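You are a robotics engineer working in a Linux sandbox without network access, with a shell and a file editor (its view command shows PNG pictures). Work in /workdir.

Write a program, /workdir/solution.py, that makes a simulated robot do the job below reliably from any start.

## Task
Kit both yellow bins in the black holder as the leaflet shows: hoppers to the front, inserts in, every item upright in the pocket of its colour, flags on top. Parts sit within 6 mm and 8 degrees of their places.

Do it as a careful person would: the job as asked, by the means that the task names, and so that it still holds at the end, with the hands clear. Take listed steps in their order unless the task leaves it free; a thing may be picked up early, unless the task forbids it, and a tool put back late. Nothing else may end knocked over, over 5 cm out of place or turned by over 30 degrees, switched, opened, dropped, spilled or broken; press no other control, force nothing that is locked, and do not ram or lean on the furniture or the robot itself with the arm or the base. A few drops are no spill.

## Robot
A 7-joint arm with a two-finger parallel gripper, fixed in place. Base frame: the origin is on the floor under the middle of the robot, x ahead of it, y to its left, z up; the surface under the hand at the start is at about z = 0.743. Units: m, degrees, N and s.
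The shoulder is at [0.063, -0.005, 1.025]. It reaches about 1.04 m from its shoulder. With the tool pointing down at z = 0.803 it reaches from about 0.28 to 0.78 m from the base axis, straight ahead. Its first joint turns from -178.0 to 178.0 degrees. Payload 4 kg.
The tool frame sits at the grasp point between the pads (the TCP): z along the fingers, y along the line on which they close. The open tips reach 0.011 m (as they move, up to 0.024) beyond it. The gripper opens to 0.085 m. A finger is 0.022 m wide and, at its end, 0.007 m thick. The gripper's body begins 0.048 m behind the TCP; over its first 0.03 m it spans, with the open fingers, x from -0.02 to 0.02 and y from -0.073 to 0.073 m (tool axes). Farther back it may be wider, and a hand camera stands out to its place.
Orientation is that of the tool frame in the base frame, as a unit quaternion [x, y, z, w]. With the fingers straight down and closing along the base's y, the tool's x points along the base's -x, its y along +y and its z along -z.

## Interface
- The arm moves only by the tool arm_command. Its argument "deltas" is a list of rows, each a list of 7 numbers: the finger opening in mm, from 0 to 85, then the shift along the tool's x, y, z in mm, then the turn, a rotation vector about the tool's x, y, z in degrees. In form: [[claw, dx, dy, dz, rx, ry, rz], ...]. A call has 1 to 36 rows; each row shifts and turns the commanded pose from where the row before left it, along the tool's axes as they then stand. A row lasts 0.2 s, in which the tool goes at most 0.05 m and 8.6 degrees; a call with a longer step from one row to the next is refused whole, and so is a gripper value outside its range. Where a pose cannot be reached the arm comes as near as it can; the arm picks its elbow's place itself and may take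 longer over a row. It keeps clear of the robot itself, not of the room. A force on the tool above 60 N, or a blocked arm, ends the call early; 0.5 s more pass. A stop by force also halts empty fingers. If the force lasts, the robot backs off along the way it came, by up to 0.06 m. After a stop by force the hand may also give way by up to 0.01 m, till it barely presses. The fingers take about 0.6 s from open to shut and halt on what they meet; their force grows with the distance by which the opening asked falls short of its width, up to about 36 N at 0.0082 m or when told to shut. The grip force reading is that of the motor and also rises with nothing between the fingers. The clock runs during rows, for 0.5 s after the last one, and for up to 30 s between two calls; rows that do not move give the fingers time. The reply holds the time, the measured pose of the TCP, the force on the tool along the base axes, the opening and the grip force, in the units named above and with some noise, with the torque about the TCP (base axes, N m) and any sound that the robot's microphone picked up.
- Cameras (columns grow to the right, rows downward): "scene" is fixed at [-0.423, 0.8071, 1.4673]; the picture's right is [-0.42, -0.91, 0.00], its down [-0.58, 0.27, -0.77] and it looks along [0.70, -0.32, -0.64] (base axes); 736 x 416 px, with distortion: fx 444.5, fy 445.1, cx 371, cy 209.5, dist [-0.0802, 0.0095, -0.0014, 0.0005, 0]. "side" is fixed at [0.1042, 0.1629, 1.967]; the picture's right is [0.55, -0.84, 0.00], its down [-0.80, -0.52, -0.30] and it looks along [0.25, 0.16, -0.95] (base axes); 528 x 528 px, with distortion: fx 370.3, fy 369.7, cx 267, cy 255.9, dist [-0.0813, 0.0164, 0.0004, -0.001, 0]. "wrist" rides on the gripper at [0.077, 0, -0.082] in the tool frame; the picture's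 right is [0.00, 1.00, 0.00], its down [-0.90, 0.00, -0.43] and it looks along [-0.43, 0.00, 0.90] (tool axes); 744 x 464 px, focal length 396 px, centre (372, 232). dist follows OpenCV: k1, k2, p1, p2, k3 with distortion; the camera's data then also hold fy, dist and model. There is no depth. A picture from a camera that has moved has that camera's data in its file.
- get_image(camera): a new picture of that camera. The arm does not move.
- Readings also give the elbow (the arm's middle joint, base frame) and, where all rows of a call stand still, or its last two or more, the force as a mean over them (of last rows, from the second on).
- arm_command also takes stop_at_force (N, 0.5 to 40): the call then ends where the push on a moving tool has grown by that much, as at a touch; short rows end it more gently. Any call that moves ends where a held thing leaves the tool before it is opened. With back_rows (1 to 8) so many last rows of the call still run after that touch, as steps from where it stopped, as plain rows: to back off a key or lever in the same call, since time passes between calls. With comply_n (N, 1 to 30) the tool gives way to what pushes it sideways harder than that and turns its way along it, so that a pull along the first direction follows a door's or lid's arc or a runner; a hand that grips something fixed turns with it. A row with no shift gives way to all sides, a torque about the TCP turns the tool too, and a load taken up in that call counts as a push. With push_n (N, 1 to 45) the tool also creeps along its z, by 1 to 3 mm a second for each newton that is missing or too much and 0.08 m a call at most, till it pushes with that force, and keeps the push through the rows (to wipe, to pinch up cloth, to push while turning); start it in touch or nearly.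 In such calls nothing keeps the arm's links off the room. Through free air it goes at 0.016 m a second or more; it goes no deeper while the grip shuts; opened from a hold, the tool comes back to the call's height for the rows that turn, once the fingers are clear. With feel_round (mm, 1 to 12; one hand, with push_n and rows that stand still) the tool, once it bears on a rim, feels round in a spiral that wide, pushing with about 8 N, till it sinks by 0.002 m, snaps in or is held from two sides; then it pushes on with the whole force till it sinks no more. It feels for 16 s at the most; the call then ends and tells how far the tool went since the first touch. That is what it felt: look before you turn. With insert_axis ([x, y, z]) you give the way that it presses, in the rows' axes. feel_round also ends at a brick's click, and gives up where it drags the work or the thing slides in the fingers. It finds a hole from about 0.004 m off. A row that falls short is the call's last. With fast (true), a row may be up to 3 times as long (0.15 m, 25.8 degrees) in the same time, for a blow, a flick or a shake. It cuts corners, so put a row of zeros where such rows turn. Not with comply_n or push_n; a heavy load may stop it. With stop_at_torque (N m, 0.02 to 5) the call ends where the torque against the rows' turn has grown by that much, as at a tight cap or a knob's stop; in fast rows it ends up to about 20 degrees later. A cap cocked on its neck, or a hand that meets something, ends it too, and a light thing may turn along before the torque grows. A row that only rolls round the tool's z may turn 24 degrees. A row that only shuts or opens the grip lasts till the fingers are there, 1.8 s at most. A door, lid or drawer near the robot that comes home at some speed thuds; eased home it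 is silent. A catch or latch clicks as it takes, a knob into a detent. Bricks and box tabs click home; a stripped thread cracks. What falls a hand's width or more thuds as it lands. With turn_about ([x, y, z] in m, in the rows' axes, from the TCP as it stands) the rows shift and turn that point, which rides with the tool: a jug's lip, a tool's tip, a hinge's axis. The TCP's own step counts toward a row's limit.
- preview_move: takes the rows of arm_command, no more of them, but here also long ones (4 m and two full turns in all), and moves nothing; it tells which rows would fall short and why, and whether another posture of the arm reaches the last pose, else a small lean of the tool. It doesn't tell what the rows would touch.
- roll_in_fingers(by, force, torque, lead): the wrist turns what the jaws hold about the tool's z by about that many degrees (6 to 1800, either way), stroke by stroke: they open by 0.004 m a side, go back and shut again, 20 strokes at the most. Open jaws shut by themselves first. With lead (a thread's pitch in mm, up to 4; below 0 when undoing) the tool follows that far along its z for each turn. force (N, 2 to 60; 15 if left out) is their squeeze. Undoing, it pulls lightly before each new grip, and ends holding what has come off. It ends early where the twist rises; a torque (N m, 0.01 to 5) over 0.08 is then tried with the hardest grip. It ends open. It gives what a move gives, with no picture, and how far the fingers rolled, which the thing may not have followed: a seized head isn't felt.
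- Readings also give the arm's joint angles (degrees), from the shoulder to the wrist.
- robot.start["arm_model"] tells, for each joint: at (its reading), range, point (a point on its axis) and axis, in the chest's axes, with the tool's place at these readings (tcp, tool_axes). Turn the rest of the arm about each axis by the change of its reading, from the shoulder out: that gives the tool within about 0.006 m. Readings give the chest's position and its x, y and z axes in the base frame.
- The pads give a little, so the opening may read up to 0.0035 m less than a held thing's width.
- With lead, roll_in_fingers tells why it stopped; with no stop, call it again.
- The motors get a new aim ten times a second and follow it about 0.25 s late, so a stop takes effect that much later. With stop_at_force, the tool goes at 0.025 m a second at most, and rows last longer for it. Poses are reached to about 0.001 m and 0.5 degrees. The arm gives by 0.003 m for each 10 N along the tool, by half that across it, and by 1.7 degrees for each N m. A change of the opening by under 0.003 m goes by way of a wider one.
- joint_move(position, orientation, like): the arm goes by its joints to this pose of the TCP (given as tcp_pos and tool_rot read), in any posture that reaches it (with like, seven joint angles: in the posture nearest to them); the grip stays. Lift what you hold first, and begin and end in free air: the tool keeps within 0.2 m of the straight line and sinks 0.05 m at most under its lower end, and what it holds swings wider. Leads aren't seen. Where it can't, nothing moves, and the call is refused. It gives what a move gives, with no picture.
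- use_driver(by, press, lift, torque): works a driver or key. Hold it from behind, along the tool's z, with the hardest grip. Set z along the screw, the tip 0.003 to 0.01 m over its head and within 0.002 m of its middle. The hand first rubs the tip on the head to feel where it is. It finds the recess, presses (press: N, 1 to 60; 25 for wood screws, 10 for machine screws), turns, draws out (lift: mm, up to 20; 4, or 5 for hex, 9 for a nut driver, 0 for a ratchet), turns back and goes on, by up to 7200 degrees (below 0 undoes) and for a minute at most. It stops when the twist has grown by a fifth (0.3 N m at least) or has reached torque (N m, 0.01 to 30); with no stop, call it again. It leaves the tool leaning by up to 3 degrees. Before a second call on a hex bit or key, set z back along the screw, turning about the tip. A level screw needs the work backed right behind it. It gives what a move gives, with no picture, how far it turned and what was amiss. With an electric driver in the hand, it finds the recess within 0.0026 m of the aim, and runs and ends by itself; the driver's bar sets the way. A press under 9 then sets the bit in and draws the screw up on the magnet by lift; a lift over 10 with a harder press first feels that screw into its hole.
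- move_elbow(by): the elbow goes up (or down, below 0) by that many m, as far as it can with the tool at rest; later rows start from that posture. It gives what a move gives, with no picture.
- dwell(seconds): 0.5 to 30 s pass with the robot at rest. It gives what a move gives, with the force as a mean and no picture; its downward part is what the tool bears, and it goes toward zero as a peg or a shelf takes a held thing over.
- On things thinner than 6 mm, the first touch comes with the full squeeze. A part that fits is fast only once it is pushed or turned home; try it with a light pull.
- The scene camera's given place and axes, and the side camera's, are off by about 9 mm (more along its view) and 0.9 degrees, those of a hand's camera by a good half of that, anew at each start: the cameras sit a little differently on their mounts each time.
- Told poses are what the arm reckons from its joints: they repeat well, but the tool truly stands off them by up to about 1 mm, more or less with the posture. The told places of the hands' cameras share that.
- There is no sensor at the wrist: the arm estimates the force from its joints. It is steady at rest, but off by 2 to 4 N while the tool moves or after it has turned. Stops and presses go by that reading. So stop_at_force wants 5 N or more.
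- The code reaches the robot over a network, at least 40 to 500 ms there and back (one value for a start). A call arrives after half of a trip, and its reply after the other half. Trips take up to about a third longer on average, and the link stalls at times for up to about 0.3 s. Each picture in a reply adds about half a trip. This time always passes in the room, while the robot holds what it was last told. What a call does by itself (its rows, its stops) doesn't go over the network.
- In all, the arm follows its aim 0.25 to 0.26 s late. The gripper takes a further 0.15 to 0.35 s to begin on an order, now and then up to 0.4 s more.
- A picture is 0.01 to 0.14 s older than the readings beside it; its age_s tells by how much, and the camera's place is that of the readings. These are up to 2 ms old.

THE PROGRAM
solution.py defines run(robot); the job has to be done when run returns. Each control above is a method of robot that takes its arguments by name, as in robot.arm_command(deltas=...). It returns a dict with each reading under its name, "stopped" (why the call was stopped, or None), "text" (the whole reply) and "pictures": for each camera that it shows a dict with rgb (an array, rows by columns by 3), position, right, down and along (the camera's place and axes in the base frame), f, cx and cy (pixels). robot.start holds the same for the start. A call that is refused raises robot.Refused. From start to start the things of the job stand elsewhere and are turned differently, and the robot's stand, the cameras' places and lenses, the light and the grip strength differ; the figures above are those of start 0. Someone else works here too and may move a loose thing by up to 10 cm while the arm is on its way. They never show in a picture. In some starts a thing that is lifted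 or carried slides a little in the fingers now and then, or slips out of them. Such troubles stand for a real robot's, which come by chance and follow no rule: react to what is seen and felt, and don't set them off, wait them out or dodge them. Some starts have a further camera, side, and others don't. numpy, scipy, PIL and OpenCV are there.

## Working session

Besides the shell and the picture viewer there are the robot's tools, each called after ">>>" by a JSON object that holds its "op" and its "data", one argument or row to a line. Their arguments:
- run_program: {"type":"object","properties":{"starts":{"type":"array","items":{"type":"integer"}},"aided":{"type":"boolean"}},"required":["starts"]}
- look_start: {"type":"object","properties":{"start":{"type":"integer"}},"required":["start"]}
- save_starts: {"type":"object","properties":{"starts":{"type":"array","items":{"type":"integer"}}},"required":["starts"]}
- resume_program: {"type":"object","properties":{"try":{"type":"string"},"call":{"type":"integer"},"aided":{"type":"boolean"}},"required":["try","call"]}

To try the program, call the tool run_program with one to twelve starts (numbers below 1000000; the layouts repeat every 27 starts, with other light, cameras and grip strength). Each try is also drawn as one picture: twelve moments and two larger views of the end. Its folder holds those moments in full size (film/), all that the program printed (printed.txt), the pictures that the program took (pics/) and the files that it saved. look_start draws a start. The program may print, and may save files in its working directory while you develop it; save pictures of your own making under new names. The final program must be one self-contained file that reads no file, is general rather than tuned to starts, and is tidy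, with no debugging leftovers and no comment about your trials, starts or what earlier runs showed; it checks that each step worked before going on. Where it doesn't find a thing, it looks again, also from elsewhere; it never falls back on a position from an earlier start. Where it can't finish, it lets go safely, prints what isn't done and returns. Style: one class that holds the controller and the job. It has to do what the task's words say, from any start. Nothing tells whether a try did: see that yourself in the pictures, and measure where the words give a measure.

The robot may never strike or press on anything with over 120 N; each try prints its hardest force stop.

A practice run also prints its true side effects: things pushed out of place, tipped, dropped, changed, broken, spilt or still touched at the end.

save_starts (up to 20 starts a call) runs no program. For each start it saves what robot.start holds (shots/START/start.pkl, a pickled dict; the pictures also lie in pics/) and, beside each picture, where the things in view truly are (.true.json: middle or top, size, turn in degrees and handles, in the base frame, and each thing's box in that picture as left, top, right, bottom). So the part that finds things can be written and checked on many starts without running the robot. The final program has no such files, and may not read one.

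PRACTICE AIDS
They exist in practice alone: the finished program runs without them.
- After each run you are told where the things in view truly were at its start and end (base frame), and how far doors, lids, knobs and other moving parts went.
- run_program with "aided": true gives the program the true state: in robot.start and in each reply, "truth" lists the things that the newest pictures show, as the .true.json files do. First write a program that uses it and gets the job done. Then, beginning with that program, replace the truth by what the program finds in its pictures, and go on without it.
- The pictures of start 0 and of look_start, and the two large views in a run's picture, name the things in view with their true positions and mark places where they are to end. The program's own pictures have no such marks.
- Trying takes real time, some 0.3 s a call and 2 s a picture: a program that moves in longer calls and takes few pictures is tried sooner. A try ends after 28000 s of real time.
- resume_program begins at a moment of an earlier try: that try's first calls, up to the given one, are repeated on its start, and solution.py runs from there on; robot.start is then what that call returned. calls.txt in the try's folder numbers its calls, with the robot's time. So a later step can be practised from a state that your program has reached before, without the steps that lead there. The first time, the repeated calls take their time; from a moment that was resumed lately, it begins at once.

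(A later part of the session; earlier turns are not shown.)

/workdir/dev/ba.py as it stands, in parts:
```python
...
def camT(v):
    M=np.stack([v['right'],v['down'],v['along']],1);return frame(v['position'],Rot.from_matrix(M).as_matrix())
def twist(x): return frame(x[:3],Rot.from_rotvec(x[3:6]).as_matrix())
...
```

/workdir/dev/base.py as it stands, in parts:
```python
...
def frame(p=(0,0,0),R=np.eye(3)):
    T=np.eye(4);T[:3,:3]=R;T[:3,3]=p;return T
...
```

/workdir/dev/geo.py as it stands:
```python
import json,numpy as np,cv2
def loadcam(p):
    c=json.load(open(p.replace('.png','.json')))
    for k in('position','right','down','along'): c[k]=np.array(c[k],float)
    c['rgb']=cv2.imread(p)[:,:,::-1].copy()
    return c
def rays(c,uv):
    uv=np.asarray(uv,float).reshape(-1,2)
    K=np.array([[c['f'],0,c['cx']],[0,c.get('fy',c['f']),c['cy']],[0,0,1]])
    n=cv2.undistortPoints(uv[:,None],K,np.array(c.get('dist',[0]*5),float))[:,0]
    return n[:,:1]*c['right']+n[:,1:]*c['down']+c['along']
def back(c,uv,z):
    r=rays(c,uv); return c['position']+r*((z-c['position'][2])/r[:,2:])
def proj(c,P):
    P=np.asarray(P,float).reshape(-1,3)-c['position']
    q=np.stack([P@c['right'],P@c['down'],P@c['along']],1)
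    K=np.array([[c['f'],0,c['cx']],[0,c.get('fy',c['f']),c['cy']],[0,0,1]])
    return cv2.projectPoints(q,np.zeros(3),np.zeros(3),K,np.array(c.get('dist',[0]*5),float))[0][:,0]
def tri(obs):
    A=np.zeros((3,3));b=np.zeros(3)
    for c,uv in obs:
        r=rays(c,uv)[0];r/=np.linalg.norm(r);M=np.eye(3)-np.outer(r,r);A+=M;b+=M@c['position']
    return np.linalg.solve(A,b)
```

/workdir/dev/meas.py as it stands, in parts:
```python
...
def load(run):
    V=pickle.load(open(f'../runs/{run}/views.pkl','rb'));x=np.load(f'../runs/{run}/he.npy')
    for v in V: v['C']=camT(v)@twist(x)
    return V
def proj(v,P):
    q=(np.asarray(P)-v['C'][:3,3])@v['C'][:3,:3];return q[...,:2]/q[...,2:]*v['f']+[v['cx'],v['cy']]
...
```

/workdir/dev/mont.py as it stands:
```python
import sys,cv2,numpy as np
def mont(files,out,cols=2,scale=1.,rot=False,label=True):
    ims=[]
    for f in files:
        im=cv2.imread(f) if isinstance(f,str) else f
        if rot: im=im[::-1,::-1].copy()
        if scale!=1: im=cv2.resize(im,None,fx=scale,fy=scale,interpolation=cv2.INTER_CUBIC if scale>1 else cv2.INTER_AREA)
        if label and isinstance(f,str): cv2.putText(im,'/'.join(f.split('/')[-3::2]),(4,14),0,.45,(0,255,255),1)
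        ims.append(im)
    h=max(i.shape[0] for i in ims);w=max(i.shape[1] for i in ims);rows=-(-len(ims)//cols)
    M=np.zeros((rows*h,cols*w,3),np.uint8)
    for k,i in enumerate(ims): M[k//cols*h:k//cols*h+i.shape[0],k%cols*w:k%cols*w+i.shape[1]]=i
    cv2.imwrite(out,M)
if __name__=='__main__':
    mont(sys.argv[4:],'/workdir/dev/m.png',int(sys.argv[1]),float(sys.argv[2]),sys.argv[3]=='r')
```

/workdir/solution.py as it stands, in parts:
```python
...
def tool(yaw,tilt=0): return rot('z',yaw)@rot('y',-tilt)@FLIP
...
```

View /workdir/dev/m.png

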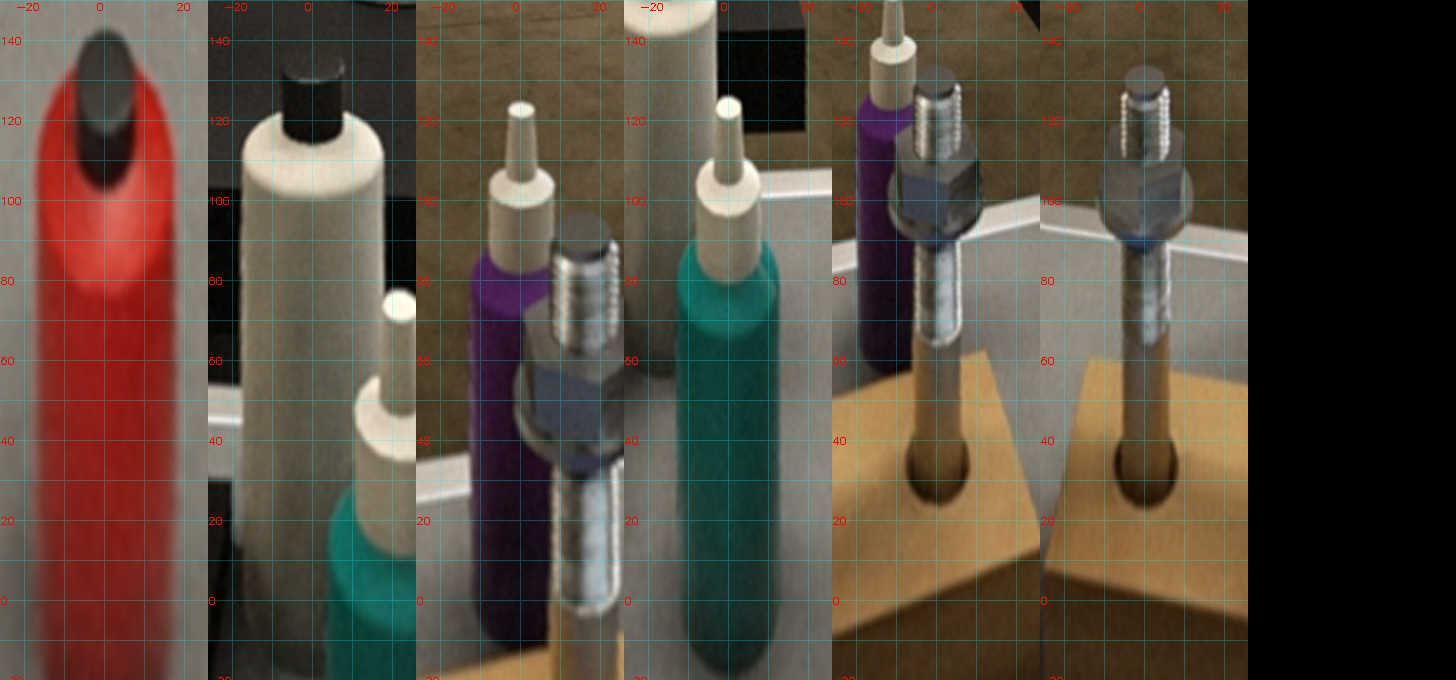

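View /workdir/dev/m1.png

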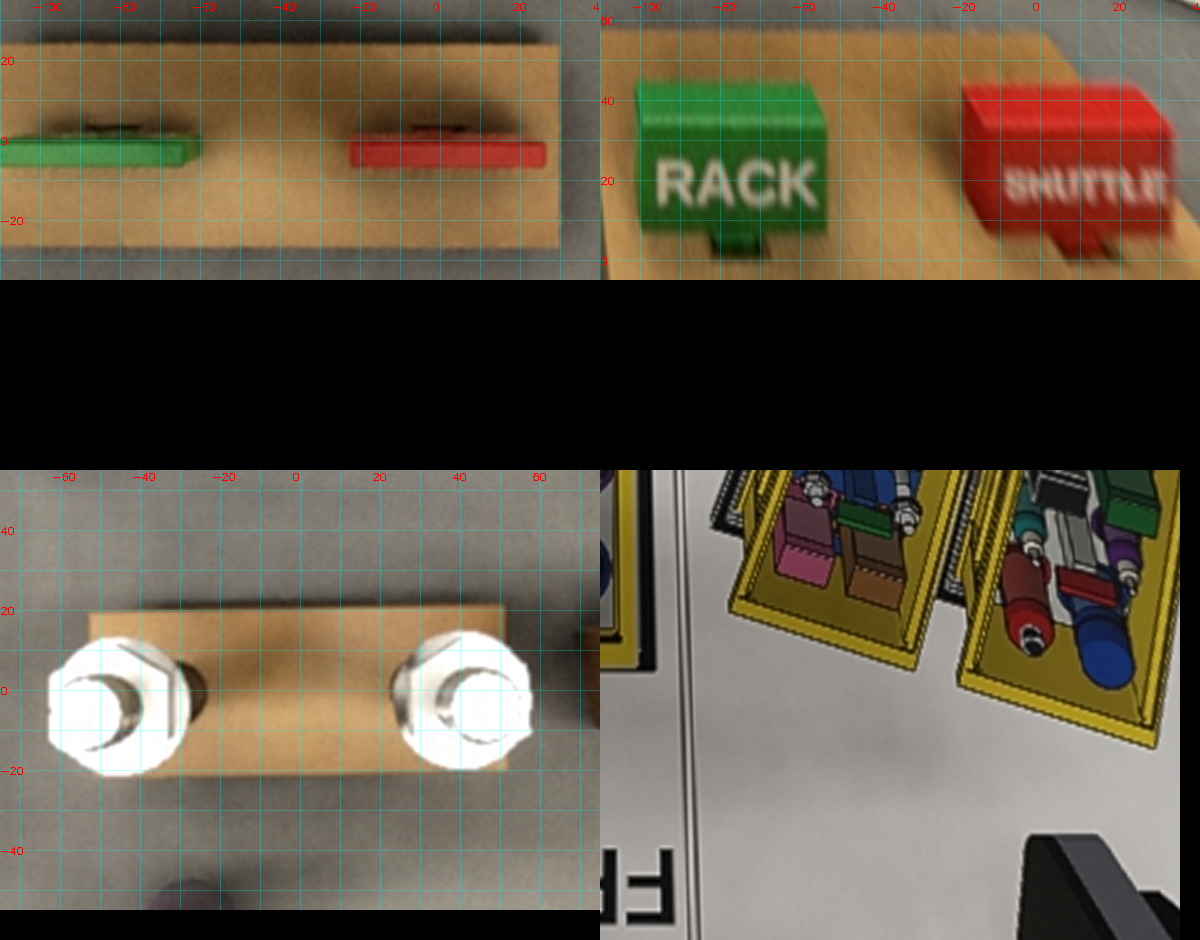

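```bash
cd /workdir/dev
python3 -c "
from meas import *
E=[]
for s in range(40):
  st=pickle.load(open(f'../shots/{s}/start.pkl','rb'));E.append(np.linalg.inv(frame(st['tcp_pos'],Rot.from_quat(st['tool_rot']).as_matrix()))@camT(st['pictures']['wrist']))
print(np.mean(E,0).round(5),np.std(E,0).max())
V=load('005_start9')
im=cv2.imread('../runs/004_start0/pics/007_wrist.png')[::-1,::-1]
Hm=cv2.getPerspectiveTransform(np.float32([[364.5,197],[585,197],[565.5,346.5],[363,346.5]]),np.float32([[20,20],[692,20],[692,540],[20,540]]))
a=cv2.warpPerspective(im,Hm,(720,590),flags=cv2.INTER_CUBIC)
v=dict(V[1]);v['C']=np.mean(E,0)@twist(np.load('../runs/005_start9/he.npy'))
b=np.percentile([w['rgb'] for w in V],75,axis=0)[:,:,::-1];b=(255*(b/255)**.6).astype(np.uint8);b=cv2.resize(b,None,fx=2,fy=2,interpolation=cv2.INTER_CUBIC)
for sg in(1,-1):
  for x in(-11,11):
    for y in(42.6,49.6):
      for z in(11,-7.75,-26.5): cv2.circle(b,tuple((proj(v,np.array([x,y*sg,z])/1000)*2+1).astype(int).tolist()),2,(0,0,255),-1)
cv2.imwrite('m.png',b[600:]);cv2.imwrite('m1.png',a)
import geo
c=geo.loadcam('../runs/004_start0/pics/003_wrist.png');f=lambda p:[743.5,463.5]-np.array(p,float)/2
K=np.array([[395.9,0,372],[0,395.9,232],[0,0,1]])
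uv=f([(198,858),(1307,866),(1308,70),(204,71)])
for h in(297,300,303):
  O=np.array([[-210,0,0],[210,0,0],[210,h,0],[-210,h,0.]]);_,r,t=cv2.solvePnP(O,uv,K,None);C=camT(c);print(h,np.abs(cv2.projectPoints(O,r,t,K,None)[0][:,0]-uv).max(),((O@cv2.Rodrigues(r)[0].T+t.T)@C[:3,:3].T+C[:3,3]*1000).round().tolist())
Hm=cv2.getPerspectiveTransform(np.float32([(198,858),(1307,866),(1308,70),(204,71)]),np.float32([[-210,0],[210,0],[210,300],[-210,300]]))
for P in([(290,236),(473,294),(420,420),(236,361)],[(558,246),(732,301),(728,345),(680,451),(508,400),(505,365)],[(1031,600),(1272,600),(1272,785),(1031,785)]): print(cv2.perspectiveTransform(np.float32([P]),Hm)[0].round().tolist())
"
```

```text
[[-4.0000e-05 -9.0276e-01 -4.3014e-01  7.6900e-02]
 [ 1.0000e+00 -4.0000e-05  0.0000e+00 -1.5000e-04]
 [-2.0000e-05 -4.3014e-01  9.0276e-01 -8.1700e-02]
 [ 0.0000e+00  0.0000e+00  0.0000e+00  1.0000e+00]] 0.0013646978389747807
297 1.6436012939506952 [[452.0, 764.0, 750.0], [731.0, 450.0, 751.0], [840.0, 548.0, 1009.0], [561.0, 862.0, 1009.0]]
300 0.32183605451217545 [[452.0, 764.0, 749.0], [731.0, 450.0, 749.0], [841.0, 549.0, 1010.0], [562.0, 863.0, 1009.0]]
303 1.2359810468889236 [[452.0, 764.0, 747.0], [731.0, 450.0, 748.0], [843.0, 550.0, 1011.0], [564.0, 864.0, 1010.0]]
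[[-176.0, 237.0], [-106.0, 215.0], [-126.0, 167.0], [-197.0, 189.0]]
[[-74.0, 233.0], [-8.0, 212.0], [-9.0, 196.0], [-27.0, 155.0], [-93.0, 175.0], [-94.0, 188.0]]
[[106.0, 99.0], [197.0, 100.0], [197.0, 30.0], [106.0, 30.0]]
```

View /workdir/dev/m.png

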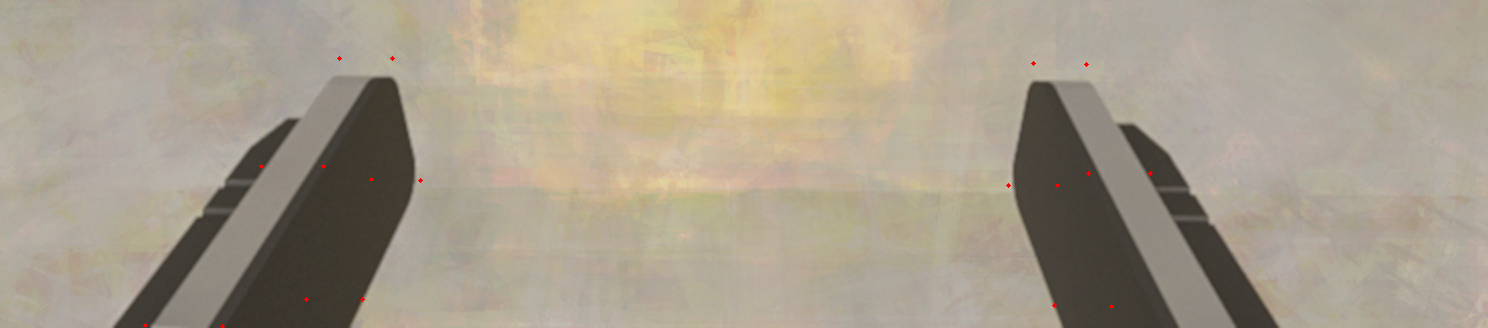

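View /workdir/dev/m1.png

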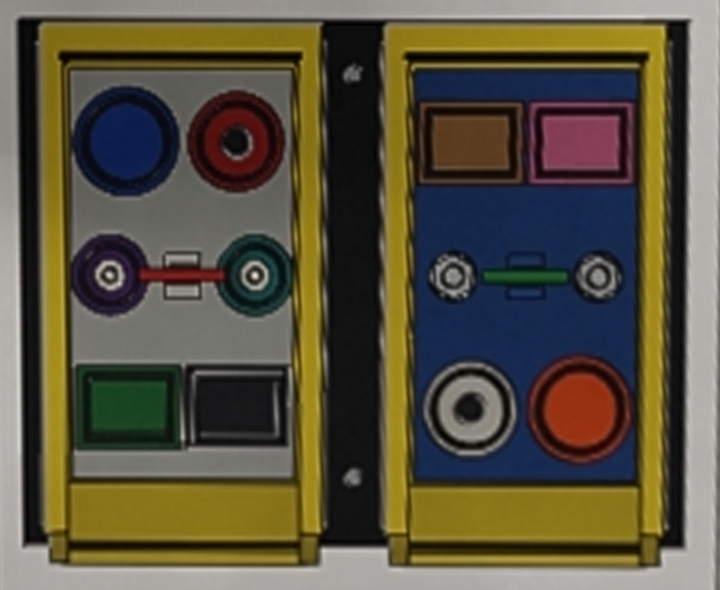

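```bash
cd /workdir/dev
cat > p1_head.py <<'E'
"""Kits two bins in their holder as the leaflet shows: bins, inserts, items, flags.

Every thing is modelled as a few coloured convex solids. The same models serve to find things in
the wrist camera's pictures, to measure how they sit in the hand and to plan free moves.
Lengths are in mm, angles in degrees, poses are 4 x 4 matrices in the base frame. A thing's own
frame lies under its foot, with x to the right and y to the back as it stands in the finished kit.
"""
from itertools import product
from types import SimpleNamespace

import cv2
import numpy as np
from scipy.ndimage import maximum_filter
from scipy.spatial import ConvexHull
from scipy.spatial.transform import Rotation

inv, norm = np.linalg.inv, np.linalg.norm

# The leaflet. For each kit: its bay's x, its insert, its flag and its items with their pockets.
KITS = (
    (-86, "white", "red", (
        ("bottle", "purple", -37, 0), ("bottle", "teal", 37, 0),
        ("cartridge", "red", 28, 66), ("can", "blue", -28, 66),
        ("carton", "green", -28, -66), ("carton", "black", 28, -66))),
    (86, "blue", "green", (
        ("anchor", "steel", -37, 0), ("anchor", "steel", 37, 0),
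        ("cartridge", "white", -28, -66), ("can", "orange", 28, -66),
        ("carton", "brown", -28, 66), ("carton", "pink", 28, 66))),
)
RADIUS = {"can": 20, "cartridge": 17.5, "bottle": 13, "anchor": 6}
BAY_FLOOR, BIN_FLOOR, INSERT_TOP, POST_TOP, FLAG_TAB, RACK_FLOOR = 3, 3.5, 30, 125, 20, 6

# Hue, its tolerance, least and greatest saturation.
COLOURS = {
    "yellow": (50, 8, .45, 1), "orange": (17, 7, .62, 1), "red": (1, 8, .55, 1),
    "brown": (26, 5, .4, .8), "wood": (32, 7, .33, .75), "pink": (333, 12, .25, .8),
    "purple": (277, 20, .3, 1), "blue": (219, 13, .35, 1), "teal": (181, 15, .35, 1),
    "green": (130, 25, .35, 1),
}

# The arm and the hand.
UPPER_ARM, FOREARM, WRIST_TO_TCP = 420.8, 314.3, 309.5
OPEN = 85.0
CAMERA_TILT = 25.476
CAMERA_AT = (76.9, 0, -81.7)
FREE, FIXED = 1e3, 1e-4


def shift(x=0.0, y=0.0, z=0.0):
    pose = np.eye(4)
    pose[:3, 3] = x, y, z
    return pose


def turn(x=0.0, y=0.0, z=0.0):
    """The turn by a rotation vector."""
    pose = np.eye(4)
    pose[:3, :3] = cv2.Rodrigues(np.radians([x, y, z]))[0]
    return pose


def to_pose(step):
    return shift(*step[:3]) @ turn(*step[3:])


def to_step(pose):
    return np.r_[pose[:3, 3], Rotation.from_matrix(pose[:3, :3]).as_rotvec(degrees=True)]


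def apply(pose, points):
    return np.asarray(points) @ pose[:3, :3].T + pose[:3, 3]


def wrap(angle):
    return (angle + 180) % 360 - 180


def bearing(vector):
    return np.degrees(np.arctan2(vector[1], vector[0]))


def lean(pose):
    """The angle between a frame's z and the vertical."""
    return np.degrees(np.arccos(np.clip(pose[2, 2], -1, 1)))


def downward(yaw, tilt=0.0):
    """The tool pointing down, its camera on the side `yaw`, the fingers swung by `tilt` that way."""
    return turn(z=yaw) @ turn(y=-tilt) @ turn(x=180)


def ramp(value, zero, one):
    return np.clip((value - zero) / (one - zero), 0, 1)


def solid(colour, points):
    """The convex hull of some points, with its face planes and with points along its edges."""
    points = np.array(list(points), float)
    hull = ConvexHull(points)
    edges = {tuple(sorted(np.delete(face, k))) for i, face in enumerate(hull.simplices) for k in range(3)
             if hull.equations[i, :3] @ hull.equations[hull.neighbors[i, k], :3] < .9999}
    wire = np.vstack([np.linspace(points[a], points[b], int(norm(points[a] - points[b]) / 5) + 2)
                      for a, b in edges])
    centre = (points.min(0) + points.max(0)) / 2
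    return SimpleNamespace(
        colour=colour, points=points[hull.vertices], wire=np.unique(wire.round(1), axis=0),
        planes=np.unique(hull.equations.round(5), axis=0),
        centre=centre, radius=norm(points - centre, axis=1).max())


def box(colour, xs, ys, zs):
    return solid(colour, product(xs, ys, zs))


def prism(colour, xs, outline):
    return solid(colour, ((x, y, z) for x in xs for y, z in outline))


def lathe(colour, profile, x=0, y=0, sides=24):
    angles = np.linspace(0, 2 * np.pi, sides, endpoint=False)
    return solid(colour, ((x + r * np.cos(a), y + r * np.sin(a), z) for r, z in profile for a in angles))


def finger_reach(gap):
    """How far the finger tips stand beyond the TCP at this opening."""
    return 11 + .92 * (np.sqrt(57.1 ** 2 - (gap / 2 - 4.9) ** 2) - 43)


def hand_solids(gap):
    """The two pads, then the rest of the fingers, the gripper's body, the wrist and the camera."""
    tip, half = finger_reach(gap), gap / 2
    pad = ((-11, -38), (11, -38), (11, -3.5), (9.8, -1), (7.5, 0), (-7.5, 0), (-9.8, -1), (-11, -3.5))
    solids = [solid("black", ((x, s * (half + y), tip + z) for x, z in pad for y in (0, 7.4))) for s in (-1, 1)]
    for s in (-1, 1):
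        back = ((7, -4), (12, -6), (14, -37), (7, -37))
        joint = ((0, -38), (14, -36), (31, -48), (31, -58), (0, -52))
        solids.append(prism("black", (-8, 8), [(s * (half + y), tip + z) for y, z in back]))
        solids.append(prism("black", (-14, 14), [(s * (half + y), tip + z) for y, z in joint]))
        solids.append(prism("black", (-20, 20), [(s * (half + 2), tip - 41), (s * (half + 14), tip - 41),
                                                 (s * (half + 31), tip - 58), (s * 66, -80), (s * 8, -80)]))
    return solids + [
        box("black", (-20, 20), (-40, 40), (-80, -48)), box("black", (-38, 38), (-66, 66), (-105, -78)),
        lathe("black", ((50, -320), (50, -100)), sides=12), box("black", (30, 102), (-48, 48), (-135, -84))]


def shape(kind, colour):
    """The solids of a thing."""
    if kind == "can":
        return [lathe(colour, ((20, 0), (20, 92), (19.5, 122), (18, 126), (15, 128)))]
    if kind == "cartridge":
        return [lathe(colour, ((17.5, 0), (17.5, 111), (15, 115), (8, 118))), lathe("black", ((7.7, 118), (7.7, 133)))]
    if kind == "bottle":
        return [lathe(colour, ((13, 0), (13, 79), (8, 87))), lathe("white", ((8, 87), (8, 103), (4, 106))),
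                lathe("white", ((4, 106), (3, 122)), sides=12)]
    if kind == "anchor":
        return [lathe(colour, ((6, 0), (6, 130))), lathe(colour, ((12, 100), (12, 102.5))),
                lathe(colour, ((10.2, 102.5), (10.2, 113)), sides=12)]
    if kind == "carton":
        return [box(colour, (-20, 20), (-14, 14), (0, 118))]
    if kind == "flag":
        return [box(colour, (-22, 22), (-3, 3), (FLAG_TAB, 42)), box(colour, (-5, 5), (-3, 3), (0, FLAG_TAB))]
    if kind == "flag rack":
        return [box(colour, (-70, 70), (-25, 25), (0, 22))]
    if kind == "anchor rack":
        return [box(colour, (-50, 50), (-20, 20), (0, 40))]
    if kind == "holder":
        return [box(colour, (-168, 168), (-134, 126), (0, 17))]
    if kind == "insert":
        ring = (INSERT_TOP, INSERT_TOP + .3)
        pockets = next(kit[3] for kit in KITS if kit[1] == colour)
        return [box(colour, (-57, 57), (-102, 102), (0, INSERT_TOP)),
                box(colour, (-9, 9), (-11, 11), (INSERT_TOP, POST_TOP))] + [
            box(paint, (x - 26.75, x + 26.75), (y - 20.75, y + 20.75), ring) if item == "carton" else
            lathe("white" if paint == "steel" else paint, [(RADIUS[item] + 6.75, z) for z in ring], x, y, 32)
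            for item, paint, x, y in pockets]
    if kind == "bin":
        wall = ((-105.5, 0), (-137.5, 24), (-143, 68), (-129.5, 121), (111, 121), (107.5, 0))
        solids = [box(colour, (-67, 67), (-105.5, 107.5), (0, BIN_FLOOR)),
                  box(colour, (-71, 71), (110.5, 124.5), (115, 127))]
        solids += [prism(colour, (-63, 63), outline) for outline in (
            ((104.5, 0), (107.5, 0), (111, 121), (108, 121)),
            ((-105.5, 0), (-137.5, 24), (-135, 26), (-105.5, BIN_FLOOR)),
            ((-137.5, 24), (-143, 68), (-140, 68), (-135, 26)))]
        for s in (-1, 1):
            solids += [prism(colour, (s * 60, s * 64), wall), box(colour, (s * 64, s * 71), (-131, 124.5), (115, 127))]
        return solids
    sheet = (("white", 0, ((-210, 0), (210, 0), (210, 300), (-210, 300))),
             ("black", .5, ((-176, 237), (-106, 215), (-126, 167), (-197, 189))),
             ("yellow", .5, ((-74, 233), (-8, 212), (-9, 196), (-27, 155), (-93, 175), (-94, 188))))
    return [solid(paint, apply(shift(z=4) @ turn(x=-30), [(x, y, z) for x, z in outline for y in (-front, 1)]))
            for paint, front, outline in sheet]


def model(kind, colour, solids=None, pose=None):
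    """A thing; its pose is None for as long as it isn't known."""
    solids = solids or shape(kind, colour)
    wire = np.vstack([part.wire for part in solids])
    return SimpleNamespace(kind=kind, colour=colour, name=f"{colour} {kind}", solids=solids, wire=wire,
                           low=wire.min(0), high=wire.max(0), pose=pose, identity=object())

E
cat > tail_data.py <<'E'
import pickle,time
class K:
    def __init__(s,robot):
        s.robot=robot;s.read(robot.start);s.gap=OPEN
        s.shoulder=np.array([60,0,1025.]);s.views=[]
        s.mount=shift(*CAMERA_AT)@turn(y=-CAMERA_TILT)@turn(z=90)
    def read(s,r):
        s.reply=r;s.tool=shift(*np.multiply(r['tcp_pos'],1000));s.tool[:3,:3]=Rotation.from_quat(r['tool_rot']).as_matrix()
    def posture(s,T):
        z=T[:3,2];W=T[:3,3]-WRIST_TO_TCP*z-s.shoulder;d=norm(W);r=np.hypot(*W[:2]);u=np.array([W[0]/r,W[1]/r,0])
        a=np.arctan2(W[2],r)+np.arccos(np.clip((UPPER_ARM**2+d*d-FOREARM**2)/(2*UPPER_ARM*d),-1,1))
        f=W-UPPER_ARM*(np.cos(a)*u+[0,0,np.sin(a)]);f/=norm(f);h=np.cross(f,z)
        return d,np.degrees(np.arccos(f@z)),np.degrees(np.arctan2(h@T[:3,0],-h@T[:3,1])),bearing(W),UPPER_ARM*np.sin(a)+1025
    def ok(s,T):
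        d,b,t,_,_=s.posture(T);return 300<d<720 and 15<b<113 and abs(t)<160
    def split(s,T):
        q=Rotation.from_matrix((T@turn(x=180))[:3,:3]).as_quat();yaw=np.degrees(2*np.arctan2(q[2],q[3]));p=s.posture(T);az=p[2]+p[3];yaw=az+wrap(yaw-az)
        return np.r_[T[:3,3],yaw,to_step(turn(z=-yaw)@T@turn(x=180))[3:5]]
    def go(s,T,step=45,tr=8):
        a,b=s.split(s.tool),s.split(T);n=int(max(norm((b-a)[:3])/step,norm((b-a)[3:])/tr))+1
        path=[s.tool]+[shift(*v[:3])@turn(z=v[3])@turn(v[4],v[5])@turn(x=180) for v in np.linspace(a,b,n+1)[1:]];path.append(path[-1])
        rows=[[s.gap,*to_step(inv(A)@C).tolist()] for A,C in zip(path,path[1:])]
        for i in range(0,len(rows),36): s.read(s.robot.arm_command(deltas=rows[i:i+36]))
        s.log('go',T)
        top=s.posture(s.tool)[4]
        if abs(s.reply['joint angles'][2])>15:
            try: s.read(s.robot.move_elbow(by=.3));s.log('elbow',T)
            except s.robot.Refused as e: print('refused',e)
    def log(s,w,T): print(w,s.reply['time'],s.reply['stopped'],to_step(inv(T)@s.tool).round(1),np.round(s.reply['joint angles']).astype(int),round(s.posture(s.tool)[4]-s.reply['elbow'][2]*1000))
    def look(s,p,dist,yaw,tilt):
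        for dt,dy in sorted(product((0,10,20,30),(0,-20,20,-40,40,-60,60)),key=lambda a:a[0]+abs(a[1])*.4):
            R=downward(yaw+dy,tilt+dt);T=shift(*(p-apply(R@s.mount,[0,0,dist])))@R
            if s.ok(T): break
        s.go(T);o=s.robot.get_image(camera='wrist');s.views.append(dict(pic=o['pictures']['wrist'],gap=s.reply['finger_gap'],truth=o['truth'],tool=s.tool))
def run(robot):
    k=K(robot);tr=robot.start['truth'];P=[np.array(t['centre'])*1000 for t in tr]
    m=(P[0]+P[9])/2; hd=45 if tr[0]['yaw']>20 else 0
    H=shift(m[0],m[1],740)@turn(z=hd-90)@shift(y=-70)
    az=bearing(k.tool[:2,3]);k.look(apply(turn(z=az),[540,0,740]),500,az,25)
    for x,y,yaw,tilt in((-480,30,0,25),(-170,0,0,25),(170,0,0,25),(480,30,0,25),(300,170,-90,25),(0,170,-90,10),(0,170,90,40),(-300,170,90,25)):
        k.look(apply(H,[x,y,0]),500,hd+yaw,tilt)
    pickle.dump(k.views,open('views.pkl','wb'))
E
cat p1_head.py tail_data.py > ../solution.py; cd ..; python3 -c "
import solution as s
for k in 'can cartridge bottle anchor carton flag holder bin leaflet'.split(): print(k,len(s.model(k,'red').wire),end='; ')
print(len(s.model('insert','blue').wire),len(s.model('hand','black',s.hand_solids(40)).wire))
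print((s.shift(*s.CAMERA_AT)@s.turn(y=-s.CAMERA_TILT)@s.turn(z=90)).round(4))"
```

```text
can 768; cartridge 768; bottle 684; anchor 792; carton 152; flag 96; holder 496; bin 1930; leaflet 796; 872 1778
[[  0.      -0.9028  -0.4301  76.9   ]
 [  1.       0.       0.       0.    ]
 [  0.      -0.4301   0.9028 -81.7   ]
 [  0.       0.       0.       1.    ]]
```

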